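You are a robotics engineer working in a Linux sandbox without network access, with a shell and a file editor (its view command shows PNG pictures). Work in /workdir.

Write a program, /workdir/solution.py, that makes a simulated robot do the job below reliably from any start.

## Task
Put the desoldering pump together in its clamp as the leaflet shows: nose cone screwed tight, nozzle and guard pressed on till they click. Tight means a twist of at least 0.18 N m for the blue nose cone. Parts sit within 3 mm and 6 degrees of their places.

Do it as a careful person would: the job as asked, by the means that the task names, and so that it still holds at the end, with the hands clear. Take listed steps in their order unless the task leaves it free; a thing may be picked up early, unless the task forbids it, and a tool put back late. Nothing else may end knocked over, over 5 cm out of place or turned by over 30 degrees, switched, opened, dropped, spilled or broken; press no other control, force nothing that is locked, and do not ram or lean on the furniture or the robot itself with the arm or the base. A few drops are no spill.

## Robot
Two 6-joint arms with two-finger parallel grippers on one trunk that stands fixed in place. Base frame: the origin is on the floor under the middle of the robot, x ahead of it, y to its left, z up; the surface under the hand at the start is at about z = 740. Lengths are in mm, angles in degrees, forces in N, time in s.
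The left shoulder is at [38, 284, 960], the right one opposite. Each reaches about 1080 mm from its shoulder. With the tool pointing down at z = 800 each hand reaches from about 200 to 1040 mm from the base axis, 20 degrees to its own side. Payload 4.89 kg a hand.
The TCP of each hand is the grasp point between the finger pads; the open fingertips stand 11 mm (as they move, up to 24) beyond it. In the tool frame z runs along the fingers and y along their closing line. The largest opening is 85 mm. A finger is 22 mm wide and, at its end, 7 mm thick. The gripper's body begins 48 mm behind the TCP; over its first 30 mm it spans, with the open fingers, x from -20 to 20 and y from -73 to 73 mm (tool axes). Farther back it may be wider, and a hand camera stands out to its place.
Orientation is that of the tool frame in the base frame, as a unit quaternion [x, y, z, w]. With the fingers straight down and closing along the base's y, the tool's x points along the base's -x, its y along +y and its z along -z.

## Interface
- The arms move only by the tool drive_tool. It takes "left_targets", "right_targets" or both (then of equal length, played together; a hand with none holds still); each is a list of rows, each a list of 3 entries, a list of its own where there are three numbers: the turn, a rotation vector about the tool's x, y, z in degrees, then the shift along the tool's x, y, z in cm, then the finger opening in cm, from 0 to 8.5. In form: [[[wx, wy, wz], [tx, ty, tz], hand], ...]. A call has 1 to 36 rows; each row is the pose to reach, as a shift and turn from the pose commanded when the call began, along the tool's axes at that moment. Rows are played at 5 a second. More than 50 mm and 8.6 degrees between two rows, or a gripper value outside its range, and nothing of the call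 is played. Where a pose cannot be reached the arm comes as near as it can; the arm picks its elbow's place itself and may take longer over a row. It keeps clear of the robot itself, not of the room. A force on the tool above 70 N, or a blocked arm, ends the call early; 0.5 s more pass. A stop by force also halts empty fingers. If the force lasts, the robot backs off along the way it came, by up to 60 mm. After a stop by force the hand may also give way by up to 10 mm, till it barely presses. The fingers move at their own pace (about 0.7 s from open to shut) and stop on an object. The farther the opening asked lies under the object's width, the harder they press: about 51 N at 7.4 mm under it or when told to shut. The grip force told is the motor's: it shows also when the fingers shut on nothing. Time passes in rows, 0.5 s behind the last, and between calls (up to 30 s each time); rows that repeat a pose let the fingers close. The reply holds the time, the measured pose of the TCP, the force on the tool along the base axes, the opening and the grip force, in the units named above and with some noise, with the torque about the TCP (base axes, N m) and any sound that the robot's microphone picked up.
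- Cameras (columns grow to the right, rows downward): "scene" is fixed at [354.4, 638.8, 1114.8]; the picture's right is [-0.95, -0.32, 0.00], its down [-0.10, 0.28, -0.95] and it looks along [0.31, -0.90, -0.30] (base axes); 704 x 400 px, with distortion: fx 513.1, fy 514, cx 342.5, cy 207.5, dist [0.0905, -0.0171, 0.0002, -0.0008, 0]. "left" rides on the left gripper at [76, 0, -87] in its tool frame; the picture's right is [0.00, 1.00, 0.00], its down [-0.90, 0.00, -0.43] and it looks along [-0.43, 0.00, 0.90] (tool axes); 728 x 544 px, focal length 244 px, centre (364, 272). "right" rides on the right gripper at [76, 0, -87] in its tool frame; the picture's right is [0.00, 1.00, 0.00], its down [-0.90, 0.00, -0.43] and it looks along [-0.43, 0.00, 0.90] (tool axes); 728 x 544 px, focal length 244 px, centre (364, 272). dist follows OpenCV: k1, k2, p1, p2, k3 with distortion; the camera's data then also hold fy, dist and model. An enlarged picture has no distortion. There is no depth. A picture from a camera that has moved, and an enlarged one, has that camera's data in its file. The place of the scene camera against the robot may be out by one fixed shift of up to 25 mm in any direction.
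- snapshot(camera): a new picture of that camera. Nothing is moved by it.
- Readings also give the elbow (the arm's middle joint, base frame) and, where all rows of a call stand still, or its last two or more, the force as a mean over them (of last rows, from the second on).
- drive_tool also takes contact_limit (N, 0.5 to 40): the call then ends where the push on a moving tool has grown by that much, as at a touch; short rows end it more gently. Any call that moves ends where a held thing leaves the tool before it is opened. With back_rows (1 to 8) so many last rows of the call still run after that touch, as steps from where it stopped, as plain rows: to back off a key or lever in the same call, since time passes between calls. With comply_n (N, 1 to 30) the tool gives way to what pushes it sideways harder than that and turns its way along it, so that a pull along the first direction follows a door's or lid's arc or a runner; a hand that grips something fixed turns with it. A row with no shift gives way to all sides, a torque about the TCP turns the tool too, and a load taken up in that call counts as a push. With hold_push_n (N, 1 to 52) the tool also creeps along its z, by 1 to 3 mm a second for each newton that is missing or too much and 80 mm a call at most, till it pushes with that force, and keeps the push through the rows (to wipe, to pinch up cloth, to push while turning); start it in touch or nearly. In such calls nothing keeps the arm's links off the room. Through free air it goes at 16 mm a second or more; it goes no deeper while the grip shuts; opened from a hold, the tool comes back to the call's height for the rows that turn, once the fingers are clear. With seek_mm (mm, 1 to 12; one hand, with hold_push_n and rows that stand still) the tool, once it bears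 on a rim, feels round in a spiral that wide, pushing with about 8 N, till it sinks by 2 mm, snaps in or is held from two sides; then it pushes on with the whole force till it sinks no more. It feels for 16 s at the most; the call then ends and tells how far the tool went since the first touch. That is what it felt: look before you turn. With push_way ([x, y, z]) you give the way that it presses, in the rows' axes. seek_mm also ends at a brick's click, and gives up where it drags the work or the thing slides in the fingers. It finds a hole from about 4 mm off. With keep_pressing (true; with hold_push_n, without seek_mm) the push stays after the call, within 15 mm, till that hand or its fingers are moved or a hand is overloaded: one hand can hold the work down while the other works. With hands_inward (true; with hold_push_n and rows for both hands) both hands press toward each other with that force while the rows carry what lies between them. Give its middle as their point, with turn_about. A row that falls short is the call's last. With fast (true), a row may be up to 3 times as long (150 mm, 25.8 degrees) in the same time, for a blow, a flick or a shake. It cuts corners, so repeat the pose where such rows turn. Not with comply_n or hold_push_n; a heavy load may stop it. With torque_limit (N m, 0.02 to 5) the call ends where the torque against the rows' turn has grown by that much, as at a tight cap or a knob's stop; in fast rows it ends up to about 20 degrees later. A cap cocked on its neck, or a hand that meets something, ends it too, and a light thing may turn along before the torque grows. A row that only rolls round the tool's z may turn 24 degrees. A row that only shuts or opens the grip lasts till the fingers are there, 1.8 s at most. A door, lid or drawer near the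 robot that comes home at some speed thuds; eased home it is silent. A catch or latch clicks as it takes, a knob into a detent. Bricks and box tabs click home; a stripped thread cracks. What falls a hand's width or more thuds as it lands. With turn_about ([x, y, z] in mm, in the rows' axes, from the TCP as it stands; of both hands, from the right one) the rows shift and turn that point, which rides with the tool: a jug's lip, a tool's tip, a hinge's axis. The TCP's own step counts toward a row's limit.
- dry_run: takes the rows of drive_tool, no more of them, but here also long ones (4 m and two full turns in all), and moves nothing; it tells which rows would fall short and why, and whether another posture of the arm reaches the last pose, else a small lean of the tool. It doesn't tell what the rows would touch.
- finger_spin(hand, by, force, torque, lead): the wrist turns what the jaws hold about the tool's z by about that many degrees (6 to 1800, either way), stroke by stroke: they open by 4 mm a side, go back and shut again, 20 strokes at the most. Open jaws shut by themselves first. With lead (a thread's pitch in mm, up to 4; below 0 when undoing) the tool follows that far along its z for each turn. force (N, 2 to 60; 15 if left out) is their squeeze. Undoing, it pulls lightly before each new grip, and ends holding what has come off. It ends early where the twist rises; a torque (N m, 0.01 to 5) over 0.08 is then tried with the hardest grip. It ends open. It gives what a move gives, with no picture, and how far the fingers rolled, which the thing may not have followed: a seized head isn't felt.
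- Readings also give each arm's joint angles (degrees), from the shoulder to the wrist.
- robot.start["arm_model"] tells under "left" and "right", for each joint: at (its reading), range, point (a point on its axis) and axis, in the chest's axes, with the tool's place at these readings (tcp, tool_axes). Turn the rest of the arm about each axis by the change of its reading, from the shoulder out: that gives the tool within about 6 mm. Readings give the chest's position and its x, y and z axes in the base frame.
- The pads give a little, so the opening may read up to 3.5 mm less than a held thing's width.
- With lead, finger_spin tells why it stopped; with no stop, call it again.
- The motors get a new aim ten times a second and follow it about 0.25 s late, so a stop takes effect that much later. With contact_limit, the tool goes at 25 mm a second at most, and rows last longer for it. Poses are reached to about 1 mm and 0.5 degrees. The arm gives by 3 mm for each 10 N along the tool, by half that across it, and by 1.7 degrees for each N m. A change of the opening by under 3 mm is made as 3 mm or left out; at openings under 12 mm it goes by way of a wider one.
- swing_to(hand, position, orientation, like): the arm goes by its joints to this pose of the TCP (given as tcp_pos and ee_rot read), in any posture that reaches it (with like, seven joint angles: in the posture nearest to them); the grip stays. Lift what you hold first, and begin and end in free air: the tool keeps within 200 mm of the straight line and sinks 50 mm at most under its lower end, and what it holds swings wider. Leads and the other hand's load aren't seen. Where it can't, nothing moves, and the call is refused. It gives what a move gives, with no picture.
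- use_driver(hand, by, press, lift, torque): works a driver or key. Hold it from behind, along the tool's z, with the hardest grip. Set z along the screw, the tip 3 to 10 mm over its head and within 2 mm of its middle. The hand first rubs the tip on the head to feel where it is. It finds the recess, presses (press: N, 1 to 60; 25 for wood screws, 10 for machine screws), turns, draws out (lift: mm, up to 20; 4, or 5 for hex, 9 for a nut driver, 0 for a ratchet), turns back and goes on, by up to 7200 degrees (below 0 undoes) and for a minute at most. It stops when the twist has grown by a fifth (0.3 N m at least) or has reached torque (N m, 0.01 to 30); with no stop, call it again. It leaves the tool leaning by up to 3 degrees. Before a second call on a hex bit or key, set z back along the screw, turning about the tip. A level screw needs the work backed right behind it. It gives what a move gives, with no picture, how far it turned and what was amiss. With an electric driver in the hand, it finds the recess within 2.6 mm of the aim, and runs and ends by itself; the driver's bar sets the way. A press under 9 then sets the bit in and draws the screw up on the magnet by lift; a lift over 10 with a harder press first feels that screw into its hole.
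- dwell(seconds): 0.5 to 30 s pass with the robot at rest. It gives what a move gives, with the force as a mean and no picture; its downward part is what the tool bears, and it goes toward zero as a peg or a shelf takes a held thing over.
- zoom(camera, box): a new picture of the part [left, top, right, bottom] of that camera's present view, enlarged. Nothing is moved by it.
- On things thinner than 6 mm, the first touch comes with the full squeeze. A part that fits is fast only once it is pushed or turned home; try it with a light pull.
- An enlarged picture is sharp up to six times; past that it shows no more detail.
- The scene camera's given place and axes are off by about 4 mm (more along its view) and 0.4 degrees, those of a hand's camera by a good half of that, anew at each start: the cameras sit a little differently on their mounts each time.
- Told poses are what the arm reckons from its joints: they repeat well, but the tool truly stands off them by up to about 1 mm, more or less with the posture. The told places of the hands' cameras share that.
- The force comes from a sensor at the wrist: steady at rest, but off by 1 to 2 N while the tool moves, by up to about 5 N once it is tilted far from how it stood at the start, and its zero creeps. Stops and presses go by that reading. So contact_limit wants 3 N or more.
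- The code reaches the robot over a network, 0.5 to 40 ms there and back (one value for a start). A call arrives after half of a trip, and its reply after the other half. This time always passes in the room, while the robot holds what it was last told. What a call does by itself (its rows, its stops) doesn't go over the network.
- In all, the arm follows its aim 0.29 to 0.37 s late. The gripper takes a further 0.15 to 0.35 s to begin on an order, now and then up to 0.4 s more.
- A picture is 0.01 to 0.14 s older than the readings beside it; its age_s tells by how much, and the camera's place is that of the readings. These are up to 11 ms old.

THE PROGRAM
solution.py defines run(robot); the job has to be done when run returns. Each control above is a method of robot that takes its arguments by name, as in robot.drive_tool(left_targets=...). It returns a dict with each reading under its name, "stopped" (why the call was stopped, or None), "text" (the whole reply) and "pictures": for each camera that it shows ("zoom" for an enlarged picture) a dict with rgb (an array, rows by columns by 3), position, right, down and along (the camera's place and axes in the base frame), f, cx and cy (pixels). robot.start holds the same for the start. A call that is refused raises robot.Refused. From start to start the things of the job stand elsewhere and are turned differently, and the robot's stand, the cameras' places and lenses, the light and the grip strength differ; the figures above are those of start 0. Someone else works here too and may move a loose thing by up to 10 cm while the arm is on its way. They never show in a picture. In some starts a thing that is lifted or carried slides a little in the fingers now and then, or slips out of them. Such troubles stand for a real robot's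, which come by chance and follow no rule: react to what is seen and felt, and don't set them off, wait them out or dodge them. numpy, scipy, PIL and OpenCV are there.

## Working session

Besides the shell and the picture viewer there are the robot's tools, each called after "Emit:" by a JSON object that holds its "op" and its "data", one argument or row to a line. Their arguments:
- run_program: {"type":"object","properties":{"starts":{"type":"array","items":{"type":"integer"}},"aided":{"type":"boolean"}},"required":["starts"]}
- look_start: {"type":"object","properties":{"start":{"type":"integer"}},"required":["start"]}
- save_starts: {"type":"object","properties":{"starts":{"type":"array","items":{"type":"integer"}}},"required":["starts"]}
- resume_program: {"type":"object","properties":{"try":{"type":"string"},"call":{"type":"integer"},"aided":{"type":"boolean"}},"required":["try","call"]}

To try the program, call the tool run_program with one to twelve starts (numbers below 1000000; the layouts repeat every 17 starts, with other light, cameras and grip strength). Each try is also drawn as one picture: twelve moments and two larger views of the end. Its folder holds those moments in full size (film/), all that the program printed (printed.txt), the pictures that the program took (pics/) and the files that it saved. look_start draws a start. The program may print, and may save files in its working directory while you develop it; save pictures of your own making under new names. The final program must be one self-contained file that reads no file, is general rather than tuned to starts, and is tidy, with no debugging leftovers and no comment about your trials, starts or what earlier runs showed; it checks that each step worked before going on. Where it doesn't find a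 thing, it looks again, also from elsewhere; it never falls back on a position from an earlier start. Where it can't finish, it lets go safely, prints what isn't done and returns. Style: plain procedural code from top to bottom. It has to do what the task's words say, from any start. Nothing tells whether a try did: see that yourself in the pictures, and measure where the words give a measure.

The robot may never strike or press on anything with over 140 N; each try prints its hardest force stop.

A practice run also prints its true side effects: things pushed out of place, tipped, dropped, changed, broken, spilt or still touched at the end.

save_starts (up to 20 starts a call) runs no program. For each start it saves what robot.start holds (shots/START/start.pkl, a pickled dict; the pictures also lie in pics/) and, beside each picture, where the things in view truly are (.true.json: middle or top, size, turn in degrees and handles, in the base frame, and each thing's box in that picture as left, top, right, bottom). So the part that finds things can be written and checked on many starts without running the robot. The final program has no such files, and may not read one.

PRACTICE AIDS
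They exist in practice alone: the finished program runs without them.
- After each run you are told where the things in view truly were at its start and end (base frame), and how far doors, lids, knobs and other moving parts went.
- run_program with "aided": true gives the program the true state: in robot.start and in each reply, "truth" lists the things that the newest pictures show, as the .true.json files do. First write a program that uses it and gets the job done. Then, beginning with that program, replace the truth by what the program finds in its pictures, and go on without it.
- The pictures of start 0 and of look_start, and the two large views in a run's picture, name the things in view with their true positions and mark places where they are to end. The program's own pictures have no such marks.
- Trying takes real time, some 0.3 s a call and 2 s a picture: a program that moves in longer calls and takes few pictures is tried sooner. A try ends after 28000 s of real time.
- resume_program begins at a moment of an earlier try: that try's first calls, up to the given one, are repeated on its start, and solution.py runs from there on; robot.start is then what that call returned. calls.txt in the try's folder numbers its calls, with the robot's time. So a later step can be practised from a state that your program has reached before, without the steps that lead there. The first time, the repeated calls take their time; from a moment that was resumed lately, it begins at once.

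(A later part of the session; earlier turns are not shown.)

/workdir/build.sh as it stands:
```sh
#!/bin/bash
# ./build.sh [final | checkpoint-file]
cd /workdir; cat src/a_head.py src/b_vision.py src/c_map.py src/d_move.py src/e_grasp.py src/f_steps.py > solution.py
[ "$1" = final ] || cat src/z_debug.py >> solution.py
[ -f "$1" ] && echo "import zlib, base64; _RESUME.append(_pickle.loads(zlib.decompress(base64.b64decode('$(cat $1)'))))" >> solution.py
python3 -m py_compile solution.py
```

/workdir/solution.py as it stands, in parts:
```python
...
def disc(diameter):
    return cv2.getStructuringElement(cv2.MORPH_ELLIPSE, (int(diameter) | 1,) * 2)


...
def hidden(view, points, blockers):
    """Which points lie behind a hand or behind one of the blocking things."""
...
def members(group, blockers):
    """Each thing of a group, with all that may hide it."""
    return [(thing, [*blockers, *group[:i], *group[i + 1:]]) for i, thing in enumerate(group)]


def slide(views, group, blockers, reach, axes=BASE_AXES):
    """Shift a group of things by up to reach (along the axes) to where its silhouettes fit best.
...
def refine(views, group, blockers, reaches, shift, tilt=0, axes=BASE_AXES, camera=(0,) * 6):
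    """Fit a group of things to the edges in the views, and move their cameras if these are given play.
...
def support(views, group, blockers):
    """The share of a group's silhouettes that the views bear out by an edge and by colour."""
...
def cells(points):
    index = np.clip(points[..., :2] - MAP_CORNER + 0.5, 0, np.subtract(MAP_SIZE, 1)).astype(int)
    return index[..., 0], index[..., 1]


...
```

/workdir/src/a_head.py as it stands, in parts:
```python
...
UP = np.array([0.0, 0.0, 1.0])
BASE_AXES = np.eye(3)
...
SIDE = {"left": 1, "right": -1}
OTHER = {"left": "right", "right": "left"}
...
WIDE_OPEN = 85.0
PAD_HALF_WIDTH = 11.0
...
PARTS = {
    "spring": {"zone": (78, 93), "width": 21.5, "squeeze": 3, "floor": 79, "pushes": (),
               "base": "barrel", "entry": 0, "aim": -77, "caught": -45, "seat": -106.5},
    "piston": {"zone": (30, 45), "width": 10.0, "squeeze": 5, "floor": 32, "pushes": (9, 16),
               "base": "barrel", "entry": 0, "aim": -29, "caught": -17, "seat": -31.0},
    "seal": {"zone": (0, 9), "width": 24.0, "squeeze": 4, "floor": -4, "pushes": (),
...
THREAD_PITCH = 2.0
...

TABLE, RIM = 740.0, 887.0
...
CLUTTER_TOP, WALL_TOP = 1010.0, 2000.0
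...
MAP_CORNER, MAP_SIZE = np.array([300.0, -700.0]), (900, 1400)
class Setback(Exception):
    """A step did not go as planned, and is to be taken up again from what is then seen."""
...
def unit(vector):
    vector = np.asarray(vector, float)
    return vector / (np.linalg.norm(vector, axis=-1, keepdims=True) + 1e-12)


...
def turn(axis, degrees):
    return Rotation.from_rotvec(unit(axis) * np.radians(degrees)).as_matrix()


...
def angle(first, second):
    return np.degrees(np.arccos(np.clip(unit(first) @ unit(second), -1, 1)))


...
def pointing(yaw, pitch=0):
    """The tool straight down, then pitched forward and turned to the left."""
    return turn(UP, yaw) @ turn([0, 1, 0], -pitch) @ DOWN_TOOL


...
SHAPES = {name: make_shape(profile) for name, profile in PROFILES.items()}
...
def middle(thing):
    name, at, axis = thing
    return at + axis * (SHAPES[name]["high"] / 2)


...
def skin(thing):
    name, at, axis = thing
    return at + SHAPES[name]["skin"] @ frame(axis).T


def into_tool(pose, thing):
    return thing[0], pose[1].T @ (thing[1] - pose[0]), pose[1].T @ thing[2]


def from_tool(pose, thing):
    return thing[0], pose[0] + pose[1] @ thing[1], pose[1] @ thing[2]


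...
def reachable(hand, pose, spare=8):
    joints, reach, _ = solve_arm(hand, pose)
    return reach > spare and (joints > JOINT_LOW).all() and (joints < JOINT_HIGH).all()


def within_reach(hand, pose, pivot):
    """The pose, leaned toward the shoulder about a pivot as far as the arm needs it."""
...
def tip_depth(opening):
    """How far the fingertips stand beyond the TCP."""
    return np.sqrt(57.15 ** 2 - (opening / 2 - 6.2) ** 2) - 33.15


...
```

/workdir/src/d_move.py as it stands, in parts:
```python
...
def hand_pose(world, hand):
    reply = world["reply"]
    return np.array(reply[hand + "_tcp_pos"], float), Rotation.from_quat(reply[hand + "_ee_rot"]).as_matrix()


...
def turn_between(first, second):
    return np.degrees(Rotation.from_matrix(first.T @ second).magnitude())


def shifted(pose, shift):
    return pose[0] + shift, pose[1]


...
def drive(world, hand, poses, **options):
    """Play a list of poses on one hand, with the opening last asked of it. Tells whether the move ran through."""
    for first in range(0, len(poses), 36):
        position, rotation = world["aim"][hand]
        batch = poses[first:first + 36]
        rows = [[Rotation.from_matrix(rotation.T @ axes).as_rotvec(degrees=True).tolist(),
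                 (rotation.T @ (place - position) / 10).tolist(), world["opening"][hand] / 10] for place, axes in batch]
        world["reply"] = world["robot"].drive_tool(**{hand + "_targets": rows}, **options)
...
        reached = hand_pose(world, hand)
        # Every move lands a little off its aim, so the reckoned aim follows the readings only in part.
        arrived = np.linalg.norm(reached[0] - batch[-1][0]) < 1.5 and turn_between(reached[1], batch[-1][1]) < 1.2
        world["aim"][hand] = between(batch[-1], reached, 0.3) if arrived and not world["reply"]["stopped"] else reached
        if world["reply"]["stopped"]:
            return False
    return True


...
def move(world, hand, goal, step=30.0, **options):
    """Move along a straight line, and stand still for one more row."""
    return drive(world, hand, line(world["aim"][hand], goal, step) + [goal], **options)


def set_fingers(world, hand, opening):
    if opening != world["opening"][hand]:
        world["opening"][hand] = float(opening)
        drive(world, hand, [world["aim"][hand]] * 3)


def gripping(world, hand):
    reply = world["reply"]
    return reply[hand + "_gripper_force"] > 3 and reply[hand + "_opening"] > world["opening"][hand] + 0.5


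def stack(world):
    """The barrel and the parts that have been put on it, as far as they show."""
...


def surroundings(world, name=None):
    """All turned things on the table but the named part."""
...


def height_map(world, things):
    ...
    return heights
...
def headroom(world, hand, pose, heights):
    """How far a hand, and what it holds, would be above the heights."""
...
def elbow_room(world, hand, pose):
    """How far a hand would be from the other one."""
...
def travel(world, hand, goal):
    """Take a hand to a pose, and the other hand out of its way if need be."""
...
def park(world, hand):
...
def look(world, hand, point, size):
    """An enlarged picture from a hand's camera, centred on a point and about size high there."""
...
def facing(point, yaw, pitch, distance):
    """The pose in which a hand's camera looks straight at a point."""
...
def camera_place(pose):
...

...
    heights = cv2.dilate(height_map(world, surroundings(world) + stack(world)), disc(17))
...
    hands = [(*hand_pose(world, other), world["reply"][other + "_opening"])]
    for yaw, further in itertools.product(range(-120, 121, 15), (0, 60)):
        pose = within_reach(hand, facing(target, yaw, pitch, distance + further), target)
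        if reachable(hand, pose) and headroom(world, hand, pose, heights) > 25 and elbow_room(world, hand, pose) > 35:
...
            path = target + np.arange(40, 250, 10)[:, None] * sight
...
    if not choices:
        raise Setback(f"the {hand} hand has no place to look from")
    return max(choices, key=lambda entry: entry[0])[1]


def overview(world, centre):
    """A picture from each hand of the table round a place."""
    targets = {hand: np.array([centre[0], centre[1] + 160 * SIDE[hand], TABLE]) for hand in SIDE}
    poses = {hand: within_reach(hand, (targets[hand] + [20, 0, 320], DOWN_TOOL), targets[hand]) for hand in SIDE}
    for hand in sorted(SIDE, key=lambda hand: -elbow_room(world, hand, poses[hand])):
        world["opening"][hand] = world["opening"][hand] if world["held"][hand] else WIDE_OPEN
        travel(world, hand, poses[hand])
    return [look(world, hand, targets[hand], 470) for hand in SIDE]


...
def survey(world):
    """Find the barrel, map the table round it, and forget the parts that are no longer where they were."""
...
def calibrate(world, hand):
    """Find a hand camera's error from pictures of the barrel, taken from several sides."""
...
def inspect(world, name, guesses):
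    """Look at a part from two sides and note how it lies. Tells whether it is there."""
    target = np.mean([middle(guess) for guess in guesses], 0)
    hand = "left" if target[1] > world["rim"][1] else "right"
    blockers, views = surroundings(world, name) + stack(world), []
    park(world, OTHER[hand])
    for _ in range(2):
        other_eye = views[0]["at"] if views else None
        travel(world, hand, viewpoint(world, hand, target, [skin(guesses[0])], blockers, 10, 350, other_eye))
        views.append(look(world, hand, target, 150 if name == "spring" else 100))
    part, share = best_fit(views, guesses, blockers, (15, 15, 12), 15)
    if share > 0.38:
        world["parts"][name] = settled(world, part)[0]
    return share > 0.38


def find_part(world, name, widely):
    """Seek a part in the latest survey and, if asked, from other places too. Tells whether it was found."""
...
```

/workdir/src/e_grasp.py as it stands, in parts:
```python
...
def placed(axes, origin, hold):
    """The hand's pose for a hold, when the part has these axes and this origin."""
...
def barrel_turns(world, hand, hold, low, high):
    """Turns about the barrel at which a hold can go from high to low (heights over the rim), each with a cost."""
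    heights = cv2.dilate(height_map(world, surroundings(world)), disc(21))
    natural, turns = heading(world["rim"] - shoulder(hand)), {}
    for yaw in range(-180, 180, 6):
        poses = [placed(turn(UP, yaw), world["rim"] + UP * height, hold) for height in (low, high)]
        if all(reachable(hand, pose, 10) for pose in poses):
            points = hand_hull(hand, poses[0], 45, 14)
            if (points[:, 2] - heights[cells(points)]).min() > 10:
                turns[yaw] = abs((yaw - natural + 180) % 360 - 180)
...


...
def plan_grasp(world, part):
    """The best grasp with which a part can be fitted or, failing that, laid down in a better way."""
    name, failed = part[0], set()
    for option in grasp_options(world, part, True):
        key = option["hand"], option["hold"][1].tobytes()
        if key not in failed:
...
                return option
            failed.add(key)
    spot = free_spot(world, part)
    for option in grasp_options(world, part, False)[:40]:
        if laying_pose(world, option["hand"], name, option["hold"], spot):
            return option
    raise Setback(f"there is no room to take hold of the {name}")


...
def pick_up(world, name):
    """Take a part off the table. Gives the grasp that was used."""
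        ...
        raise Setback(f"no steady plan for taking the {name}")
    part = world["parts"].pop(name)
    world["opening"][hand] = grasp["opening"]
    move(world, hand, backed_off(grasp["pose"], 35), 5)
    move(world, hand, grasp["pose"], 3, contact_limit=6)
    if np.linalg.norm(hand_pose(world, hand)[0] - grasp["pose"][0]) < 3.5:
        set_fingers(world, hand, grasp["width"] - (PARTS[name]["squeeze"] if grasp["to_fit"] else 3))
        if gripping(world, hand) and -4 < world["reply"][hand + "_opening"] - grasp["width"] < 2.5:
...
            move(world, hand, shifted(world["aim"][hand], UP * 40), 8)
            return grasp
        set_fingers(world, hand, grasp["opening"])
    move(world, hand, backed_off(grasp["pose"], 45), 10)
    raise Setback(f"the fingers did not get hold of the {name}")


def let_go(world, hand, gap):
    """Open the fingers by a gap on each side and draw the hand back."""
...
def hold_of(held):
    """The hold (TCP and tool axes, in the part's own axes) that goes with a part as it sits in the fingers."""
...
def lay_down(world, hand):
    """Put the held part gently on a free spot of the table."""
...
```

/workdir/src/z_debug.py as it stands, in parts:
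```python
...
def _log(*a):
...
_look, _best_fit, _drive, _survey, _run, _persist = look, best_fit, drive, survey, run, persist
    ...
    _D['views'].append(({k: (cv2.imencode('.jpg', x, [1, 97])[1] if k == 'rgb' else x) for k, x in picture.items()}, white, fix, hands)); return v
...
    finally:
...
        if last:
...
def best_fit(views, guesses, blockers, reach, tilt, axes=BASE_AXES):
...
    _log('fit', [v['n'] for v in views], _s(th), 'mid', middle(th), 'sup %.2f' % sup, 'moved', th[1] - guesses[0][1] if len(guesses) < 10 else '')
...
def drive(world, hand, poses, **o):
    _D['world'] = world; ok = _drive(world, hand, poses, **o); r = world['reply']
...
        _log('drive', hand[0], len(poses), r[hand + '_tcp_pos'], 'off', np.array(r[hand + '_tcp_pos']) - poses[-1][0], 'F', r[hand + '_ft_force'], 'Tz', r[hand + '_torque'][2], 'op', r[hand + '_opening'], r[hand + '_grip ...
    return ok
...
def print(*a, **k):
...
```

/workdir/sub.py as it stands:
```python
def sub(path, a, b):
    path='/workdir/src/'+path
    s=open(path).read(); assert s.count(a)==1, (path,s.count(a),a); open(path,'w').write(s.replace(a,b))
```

```bash
cd /workdir && cat > src/f_steps.py <<'E'


# ---------------------------------------------------------------- work at the barrel

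def watch(world, hand, focus, part):
    """Pictures of the barrel's top, and of a part there, from the working hand and from the other one.

    Both views are shifted to agree on the barrel, so that the part is measured against it finely.
    """
    things, other = stack(world), OTHER[hand]
    points = np.vstack([skin(thing) for thing in things])
    marks = [points[points[:, 2] > points[:, 2].max() - 20], skin(part)]
    pose = viewpoint(world, other, focus, marks, (), 38, 290, camera_place(hand_pose(world, hand)))
    if np.linalg.norm(pose[0] - hand_pose(world, other)[0]) > 30:
        world["opening"][other] = WIDE_OPEN
        travel(world, other, pose)
    views = [look(world, each, focus, 130 if part[0] == "spring" else 95) for each in (hand, other)]
    things = slide(views, things, [part], (10, 10, 1))[1]
    things = refine(views, things, [part], (1.5, 1, 0.7, 0.5), (3, 3, 1))[0]
    rim = np.r_[things[0][1][:2], RIM]
    for view in views:
        view["at"] = view["at"] + rim - things[0][1]
    things = [(name, at + rim - things[0][1], axis) for name, at, axis in things]
    for view in views:
        refine([view], things, [part], (1, 0.7, 0.5, 0.4, 0.3), 0, camera=(1.5, 1.5, 0, 0, 0, 0))
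    if support(views, things, [part]) < 0.36:
        raise Setback("the barrel is not where it was")
    world["rim"] = rim
    return views


def measure_held(world, hand, views):
    """Note how a part sits in the fingers: about as expected, unless the views speak clearly for a slip."""
    pose, things, tilt = hand_pose(world, hand), stack(world), (0.3, 5, 0.3)
    name, at, axis = from_tool(pose, world["held"][hand])
    grip = at + axis * np.mean(PARTS[name]["zone"])
    swings = [turn(pose[1][:, 1], slip) for slip in (0, -5, 5, -12, 12, -22, 22, -35, 35)]
    guesses = [(name, grip + swing @ (at - grip), swing @ axis) for swing in swings]
    slipped, slipped_share = best_fit(views, guesses, things, (9, 1, 9), tilt, pose[1])
    kept, kept_share = best_fit(views, guesses[:1], things, 0.9, tilt, pose[1])
    if max(kept_share, slipped_share) < 0.33:
        raise Setback(f"the {name} is not to be made out in the fingers")
    world["held"][hand] = into_tool(pose, slipped if slipped_share > kept_share + 0.05 else kept)


def held_part(world, hand):
    return from_tool(hand_pose(world, hand), world["held"][hand])


def held_height(world, hand):
    return held_part(world, hand)[1][2] - RIM


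def seat_centre(world, name):
    return next(at for base, at, _ in stack(world) if base == PARTS[name]["base"])[:2]


def over_seat(world, hand, height):
    """The nearest pose that stands the held part upright over its seat, at a height over the rim."""
    position, rotation = hand_pose(world, hand)
    name, at, axis = held_part(world, hand)
    righting = turn(np.cross(axis, UP), angle(axis, UP))
    return np.r_[seat_centre(world, name), RIM + height] + righting @ (position - at), righting @ rotation


def check_grip(world, hand, name):
    if not gripping(world, hand):
        raise Setback(f"the {name} slipped out of the fingers")


def bring_over(world, hand, name):
    """Hold the part upright just over its seat, as measured from both hands."""
    part = PARTS[name]
    for hover in (18, 11, 11, 11):
        hold, height = hold_of(world["held"][hand]), part["entry"] + hover
        turns = barrel_turns(world, hand, hold, part["aim"], height)
        if not turns:
            lay_down(world, hand)
            raise Setback(f"the {name} sat badly in the fingers")
        if hover == 18 or not all(reachable(hand, over_seat(world, hand, end)) for end in (height, part["aim"])):
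            park(world, OTHER[hand])
            travel(world, hand, placed(turn(UP, min(turns, key=turns.get)), world["rim"] + UP * height, hold))
        else:
            move(world, hand, over_seat(world, hand, height), 5)
        check_grip(world, hand, name)
        expected = held_part(world, hand)
        measure_held(world, hand, watch(world, hand, expected[1] + UP * (20 if name == "spring" else 0), expected))
        _, at, axis = held_part(world, hand)
        if np.linalg.norm(at[:2] - seat_centre(world, name)) < 4 and angle(axis, UP) < 4:
            return
    raise Setback(f"the {name} does not keep still in the fingers")


def push(world, hand, force):
    """Push straight down with a force. Gives how far the hand sank."""
    pose, before = world["aim"][hand], hand_pose(world, hand)[0][2]
    drive(world, hand, [pose] * 9, hold_push_n=force, push_way=(pose[1].T @ -UP).tolist())
    return before - hand_pose(world, hand)[0][2]


def set_on(world, hand, name):
    """Lower the held part into its place, push it in if it is a push fit, and let go."""
    part = PARTS[name]
    bring_over(world, hand, name)
    move(world, hand, over_seat(world, hand, part["entry"] + 4), 3)
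    world["clicked"] = False
    for height, step in ((max(part["aim"], part["entry"] - 8), 1.2), (part["aim"], 2.5)):
        if held_height(world, hand) > height + 1:
            if not move(world, hand, over_seat(world, hand, height), step, contact_limit=4):
                break
    check_grip(world, hand, name)
    if held_height(world, hand) > part["caught"]:
        raise Setback(f"the {name} did not go in")
    view = look(world, OTHER[hand], world["rim"], 95)
    if slide([view], stack(world), [held_part(world, hand)], 3)[0] < 0.3:
        raise Setback("the barrel has moved")
    for force in part["pushes"]:
        if not world["clicked"] and held_height(world, hand) > part["seat"] + (0.5 if name == "piston" else -2):
            push(world, hand, force)
    world["mounted"][name] = name, UP * max(held_height(world, hand), part["seat"]), UP
    let_go(world, hand, 7)


def look_at_seat(world, hand, name):
    """Measure and note how a part sits on the barrel. Gives the part, or None if it is not there."""
    seat, caught, mounted = PARTS[name]["seat"], PARTS[name]["caught"], world["mounted"]
    _, offset, axis = noted = mounted.pop(name)
    expected = name, world["rim"] + (UP * seat if name == "spring" else offset), axis
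    try:
        views = watch(world, hand, world["rim"] + UP * np.clip(middle(expected)[2] - RIM, 0, 48), expected)
    except Setback:
        mounted[name] = noted
        raise
    guesses = [(name, world["rim"] + UP * height, UP) for height in np.arange(seat, caught + 3, 5)]
    found, share = best_fit(views, guesses[5 * (name == "spring"):], stack(world), 4, 4)
    if name == "spring" and share < 0.45:  # Down in the bore it does not show; the piston's height will prove it.
        found, share = expected, 1
    if share < 0.35:
        return None
    mounted[name] = name, found[1] - world["rim"], found[2]
    return found


def from_above(world, holds_by_pitch, low, high, span):
    """The hand, hold and turns with which work from above can be done most upright over a span of turning."""
    for hold in holds_by_pitch:
        for hand in sorted(SIDE, key=lambda hand: np.linalg.norm(hand_pose(world, hand)[0] - world["rim"])):
            turns = barrel_turns(world, hand, hold, low, high)
            if len(turns) > span / 6:
                return hand, hold, turns
    raise Setback("the barrel is out of reach")


def press(world, part):
    """Press a part with the fingertips until it clicks or sinks no more. Gives the hand."""
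    name, length = part[0], SHAPES[part[0]]["high"]
    opening, edge = {"piston": (0.0, 3), "seal": (13.0, 9), "nozzle": (0.0, 2), "guard": (0.0, 7)}[name]
    tips = [(-pointing(0, pitch) @ [edge * (pitch > 0), 0, tip_depth(opening)], pointing(0, pitch)) for pitch in LEANS]
    top, home = part[1] + UP * length, PARTS[name]["seat"] + length
    hand, hold, turns = from_above(world, tips, home, top[2] - RIM + 25, 12)
    pose = placed(turn(UP, min(turns, key=turns.get)), top, hold)
    world["opening"][hand] = opening
    travel(world, hand, shifted(pose, UP * 25))
    move(world, hand, shifted(pose, UP * 4), 3, contact_limit=5)
    move(world, hand, shifted(pose, -UP * 4), 1.2, contact_limit=4)
    for force in (15, 25, 35, 45):
        sunk = push(world, hand, force)
        if world["clicked"] or (sunk < 0.5 and hand_pose(world, hand)[0][2] - hold[0][2] < RIM + home + 2):
            break
    move(world, hand, shifted(hand_pose(world, hand), UP * 40), 8)
    world["opening"][hand] = 50.0
    move(world, hand, within_reach(hand, shifted(pose, UP * 35), top), 8)
    return hand


def twist(world, hand, pivot, degrees, step, **options):
    """Turn a hand clockwise, seen from above, about a point that rides with it. Gives how far it turned."""
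    (position, rotation), before = world["aim"][hand], hand_pose(world, hand)[1]
    shares = np.linspace(0, 1, int(abs(degrees) / step) + 2)[1:].tolist() + [1, 1]
    if "hold_push_n" in options:
        options["push_way"] = (rotation.T @ -UP).tolist()
    drive(world, hand, [(position, turn(UP, -degrees * share) @ rotation) for share in shares],
          turn_about=pivot.tolist(), **options)
    return turn_between(before, hand_pose(world, hand)[1])


def screw(world, cone):
    """Run the nose cone down its thread stroke by stroke, then tighten it. Gives the hand and the torque reached.

    The clamp stands loose, so the last strokes are slow and press it firmly onto the table.
    """
    part, at = PARTS["nose cone"], cone[1].copy()
    grips = [(UP * (part["floor"] + 2 + PAD_HALF_WIDTH * np.sin(np.radians(pitch)))
              - pointing(0, pitch) @ [0, 0, tip_depth(part["width"])], pointing(0, pitch)) for pitch in LEANS]
    hand, hold, turns = from_above(world, grips, part["seat"], 35, 80)
    first = last = min(turns, key=turns.get)
    for _ in range(12):
        first, last = first + 6 * (first + 6 in turns), last - 6 * (last - 6 in turns)
    pivot = hold[1].T @ (UP * 15 - hold[0])
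    park(world, OTHER[hand])
    world["opening"][hand] = part["width"] + 14
    travel(world, hand, placed(turn(UP, first), at + UP * 35, hold))
    for _ in range(25):
        if not move(world, hand, placed(turn(UP, first), at, hold), 3, contact_limit=6):
            raise Setback("the fingers met something on the way to the nose cone")
        idle, to_go = world["reply"][hand + "_torque"][2], (at[2] - RIM - part["seat"]) * 360 / THREAD_PITCH
        set_fingers(world, hand, part["width"] - (4 if to_go > 190 else 8))
        check_grip(world, hand, "nose cone")
        if to_go > 190:
            stroke = twist(world, hand, pivot, min(first - last, to_go - 160), 8, hold_push_n=6, comply_n=1, torque_limit=0.13)
        else:
            push(world, hand, CLAMP_PUSH)
            stroke = twist(world, hand, pivot, min(first - last, 64), 2, hold_push_n=CLAMP_PUSH, torque_limit=0.13)
        if world["reply"]["stopped"] or to_go < -400:
            break
        position, rotation = hand_pose(world, hand)
        at = np.r_[(at + position + rotation @ pivot)[:2] / 2, at[2] - THREAD_PITCH * stroke / 360]
        set_fingers(world, hand, part["width"] + 12)
        twist(world, hand, pivot, -stroke, 8)
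    torque = 0.0
    if to_go - stroke > 300:  # It binds too early, so it is turned back to find its thread anew.
        twist(world, hand, pivot, -stroke - 20, 4, hold_push_n=4)
    else:
        set_fingers(world, hand, part["width"] - 8)
        push(world, hand, CLAMP_PUSH)
        for _ in range(8):
            if torque < TIGHTENING_TORQUE:
                twist(world, hand, pivot, 1.2, 2, hold_push_n=CLAMP_PUSH)
                torque = max(torque, world["reply"][hand + "_torque"][2] - idle)
    let_go(world, hand, 7)
    return hand, torque


def drive_home(world, hand, name):
    """See how a part sits, and press or screw it as far as it needs. One that is askew is taken off again."""
    secure = world["clicked"] or name in ("spring", "piston", "gasket")
    for _ in range(4):
        part = look_at_seat(world, hand, name)
        if part is None:
            raise Setback(f"the {name} is not on the barrel")
        off = part[1] - world["rim"] - UP * PARTS[name]["seat"]
        aside, tilt = np.linalg.norm(off[:2]), angle(part[2], UP)
        if secure and aside < 2.5 and abs(off[2]) < 1.8 and tilt < 5:
            return
        if aside > 4 or tilt > 12 or name in ("spring", "gasket"):
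            del world["mounted"][name]
            world["parts"][name] = part
            pick_up(world, name)
            raise Setback(f"the {name} sat askew")
        if name == "nose cone":
            hand, torque = screw(world, part)
            secure = torque > LEAST_TORQUE
        else:
            hand, secure = press(world, part), True
    raise Setback(f"the {name} does not go home")


# ---------------------------------------------------------------- the job

def fetch(world, name):
    """Find a part and take it so that it can be fitted, laying it elsewhere first if need be. Gives the hand."""
    for _ in range(3):
        for other in PARTS:
            if other not in world["mounted"] and other not in world["parts"]:
                if not find_part(world, other, other == name) and other == name:
                    raise Setback(f"the {name} is not to be found")
        grasp = pick_up(world, name)
        if grasp["to_fit"]:
            return grasp["hand"]
        lay_down(world, grasp["hand"])
        survey(world)
    raise Setback(f"the {name} does not come to lie well")


def fit_part(world, name):
    """Get a part onto the barrel and home, from wherever it now is."""
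    survey(world)
    hand = next((hand for hand in SIDE if world["held"][hand]), None)
    if name not in world["mounted"]:
        hand = hand or fetch(world, name)
        set_on(world, hand, name)
    drive_home(world, hand or "left", name)
    world["home"].append(name)


def prepare(world, hand):
    survey(world)
    calibrate(world, hand)


def stand_clear(world):
    """After a setback: note what the fingers have lost, let go of what is fixed, and lift what is held."""
    for hand in SIDE:
        if world["held"][hand] and not gripping(world, hand):
            world["held"][hand] = None
        if not world["held"][hand] and gripping(world, hand):
            let_go(world, hand, 7)
        pose = hand_pose(world, hand)
        if world["held"][hand] and np.linalg.norm(held_part(world, hand)[1][:2] - world["rim"][:2]) < 30:
            rise = PARTS[world["held"][hand][0]]["entry"] + 20 - held_height(world, hand)
            move(world, hand, shifted(pose, UP * max(rise, 0)), 8)


def persist(world, step, subject):
    """Carry a step out, taking it up again after each setback. Tells whether it came to its end."""
    for _ in range(4):
        try:
            step(world, subject)
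            return True
        except (Setback, world["robot"].Refused) as trouble:
            print(f"{subject}: {trouble}")
            stand_clear(world)
    return False


def run(robot):
    world = {"robot": robot, "reply": robot.start, "white": {}, "fix": dict.fromkeys(SIDE, np.zeros(6)),
             "opening": dict.fromkeys(SIDE, WIDE_OPEN), "held": dict.fromkeys(SIDE), "clicked": False,
             "rim": np.array([680.0, 0.0, RIM]), "ground": np.full(MAP_SIZE, CLUTTER_TOP, np.float32),
             "boards": [], "parts": {}, "mounted": {}, "home": []}
    world["aim"] = {hand: hand_pose(world, hand) for hand in SIDE}
    for step, subject in [(prepare, hand) for hand in SIDE] + [(fit_part, name) for name in PARTS]:
        if not persist(world, step, subject):
            break
    for hand in SIDE:
        if world["held"][hand]:
            persist(world, lay_down, hand)
    for hand in sorted(SIDE, key=lambda hand: -np.linalg.norm(hand_pose(world, hand)[0] - world["rim"])):
        persist(world, park, hand)
    missing = [name for name in PARTS if name not in world["home"]]
    print("Not fitted: " + ", ".join(missing) if missing else "The pump is together.")
E
python3 - <<'E'
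from sub import sub
sub('a_head.py','''TIGHTENING_TORQUE = 0.30
''','''TIGHTENING_TORQUE, LEAST_TORQUE = 0.28, 0.23
CLAMP_PUSH = 18
LEANS = (0, 6, 12, 20, 30)
''')
sub('d_move.py','''        reached = hand_pose(world, hand)
''','''        world["clicked"] |= any(sound in str(world["reply"].get("heard")) for sound in ("snap", "click"))
        reached = hand_pose(world, hand)
''')
s=open('src/d_move.py').read()
a=s.index('def viewpoint('); b=s.index('def overview(')
s=s[:a]+'''def viewpoint(world, hand, target, marks, blockers, pitch, distance, other_eye):
    """A free pose from which a hand sees each set of marks well, and from another side than another eye does."""
    heights = cv2.dilate(height_map(world, surroundings(world) + stack(world)), disc(17))
    other, choices = OTHER[hand], []
    hands = [(*hand_pose(world, other), world["reply"][other + "_opening"])]
    for yaw, further in itertools.product(range(-120, 121, 15), (0, 60)):
        pose = within_reach(hand, facing(target, yaw, pitch, distance + further), target)
        if reachable(hand, pose) and headroom(world, hand, pose, heights) > 25 and elbow_room(world, hand, pose) > 35:
            eye = {"at": camera_place(pose), "hands": hands}
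            sight = unit(eye["at"] - target)
            path = target + np.arange(40, 250, 10)[:, None] * sight
            seen = np.prod([(~hidden(eye, points[::len(points) // 70], blockers)).mean() for points in marks])
            seen *= (path[:, 2] > world["ground"][cells(path)]).all()
            apart = 1 if other_eye is None else np.linalg.norm(np.cross(sight, unit(other_eye - target)))
            way = np.linalg.norm(pose[0] - hand_pose(world, hand)[0])
            effort = abs(yaw + 50 * SIDE[hand]) / 500 + further / 400 + way / 4000
            choices.append((2.5 * np.sqrt(seen) * apart - effort, pose))
    if not choices:
        raise Setback(f"the {hand} hand has no place to look from")
    return max(choices, key=lambda entry: entry[0])[1]


'''+s[b:]
open('src/d_move.py','w').write(s)
sub('d_move.py','viewpoint(world, hand, skin(guesses[0])[::60], blockers, 10, 350, other_eye)','viewpoint(world, hand, target, [skin(guesses[0])], blockers, 10, 350, other_eye)')
sub('e_grasp.py','''                turns[yaw] = abs((yaw - natural + 180) % 360 - 180)
    return turns''','''                turns[yaw] = abs((yaw - natural + 180) % 360 - 180)
    return {yaw: cost + 25 * sum((yaw + off + 180) % 360 - 180 not in turns for off in (-12, -6, 6, 12))
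            for yaw, cost in turns.items()}''')
sub('e_grasp.py','''            if barrel_turns(world, option["hand"], option["hold"], PARTS[name]["aim"], PARTS[name]["entry"] + 22):
''','''            if len(barrel_turns(world, option["hand"], option["hold"], PARTS[name]["aim"], PARTS[name]["entry"] + 22)) > 3:
''')
sub('e_grasp.py','''            world["held"][hand] = into_tool(hand_pose(world, hand), part)
''','''            _, at, axis = into_tool(hand_pose(world, hand), part)
            midplane = [1, abs(axis[1]) > 0.5, 1]
            world["held"][hand] = name, at * midplane, unit(axis * midplane)
''')
sub('z_debug.py',"""    if o or not ok or r.get('heard') or len(poses) == 3:""","""    if set(o) - {'turn_about'} or not ok or r.get('heard') or len(poses) == 3:""")
sub('z_debug.py',"if k != 'push_way'}","if k not in ('push_way', 'turn_about')}")
sub('z_debug.py',"""def best_fit(views, guesses, blockers, reach, tilt):
    th, sup = _best_fit(views, guesses, blockers, reach, tilt)""","""_watch = watch
def watch(world, hand, focus, part):
    old, last, sup = world['rim'], [], support
    def spy(views, group, blockers):
        last[:] = views, group, blockers, sup(views, group, blockers); return last[3]
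    globals()['support'] = spy
    try: return _watch(world, hand, focus, part)
    finally:
        globals()['support'] = sup
        if last:
            _log('watch', [v['n'] for v in last[0]], 'rim', last[1][0][1], 'moved', last[1][0][1] - old, 'sup %.2f' % last[3])
            for th, hiding in members(last[1], last[2]): _D.setdefault('fits', []).append(([(v['n'], v['at'], v['axes']) for v in last[0]], [], hiding, 0, 0, th, last[3]))
def best_fit(views, guesses, blockers, reach, tilt, axes=BASE_AXES):
    th, sup = _best_fit(views, guesses, blockers, reach, tilt, axes)""")
E
./build.sh; python3 - <<'E'
import ast,builtins
src=open('/workdir/solution.py').read(); t=ast.parse(src)
g={n.name for n in t.body if isinstance(n,(ast.FunctionDef,ast.ClassDef))}
ns={}; import os; os.chdir('/tmp'); exec(src,ns)
import dis,types
def names(co):
    for i in dis.get_instructions(co):
        if i.opname=='LOAD_GLOBAL': yield i.argval
    for c in co.co_consts:
        if isinstance(c,types.CodeType): yield from names(c)
print({n for n in names(compile(src,'s','exec')) if n not in ns and not hasattr(builtins,n)})
E
```

```text
set()
```

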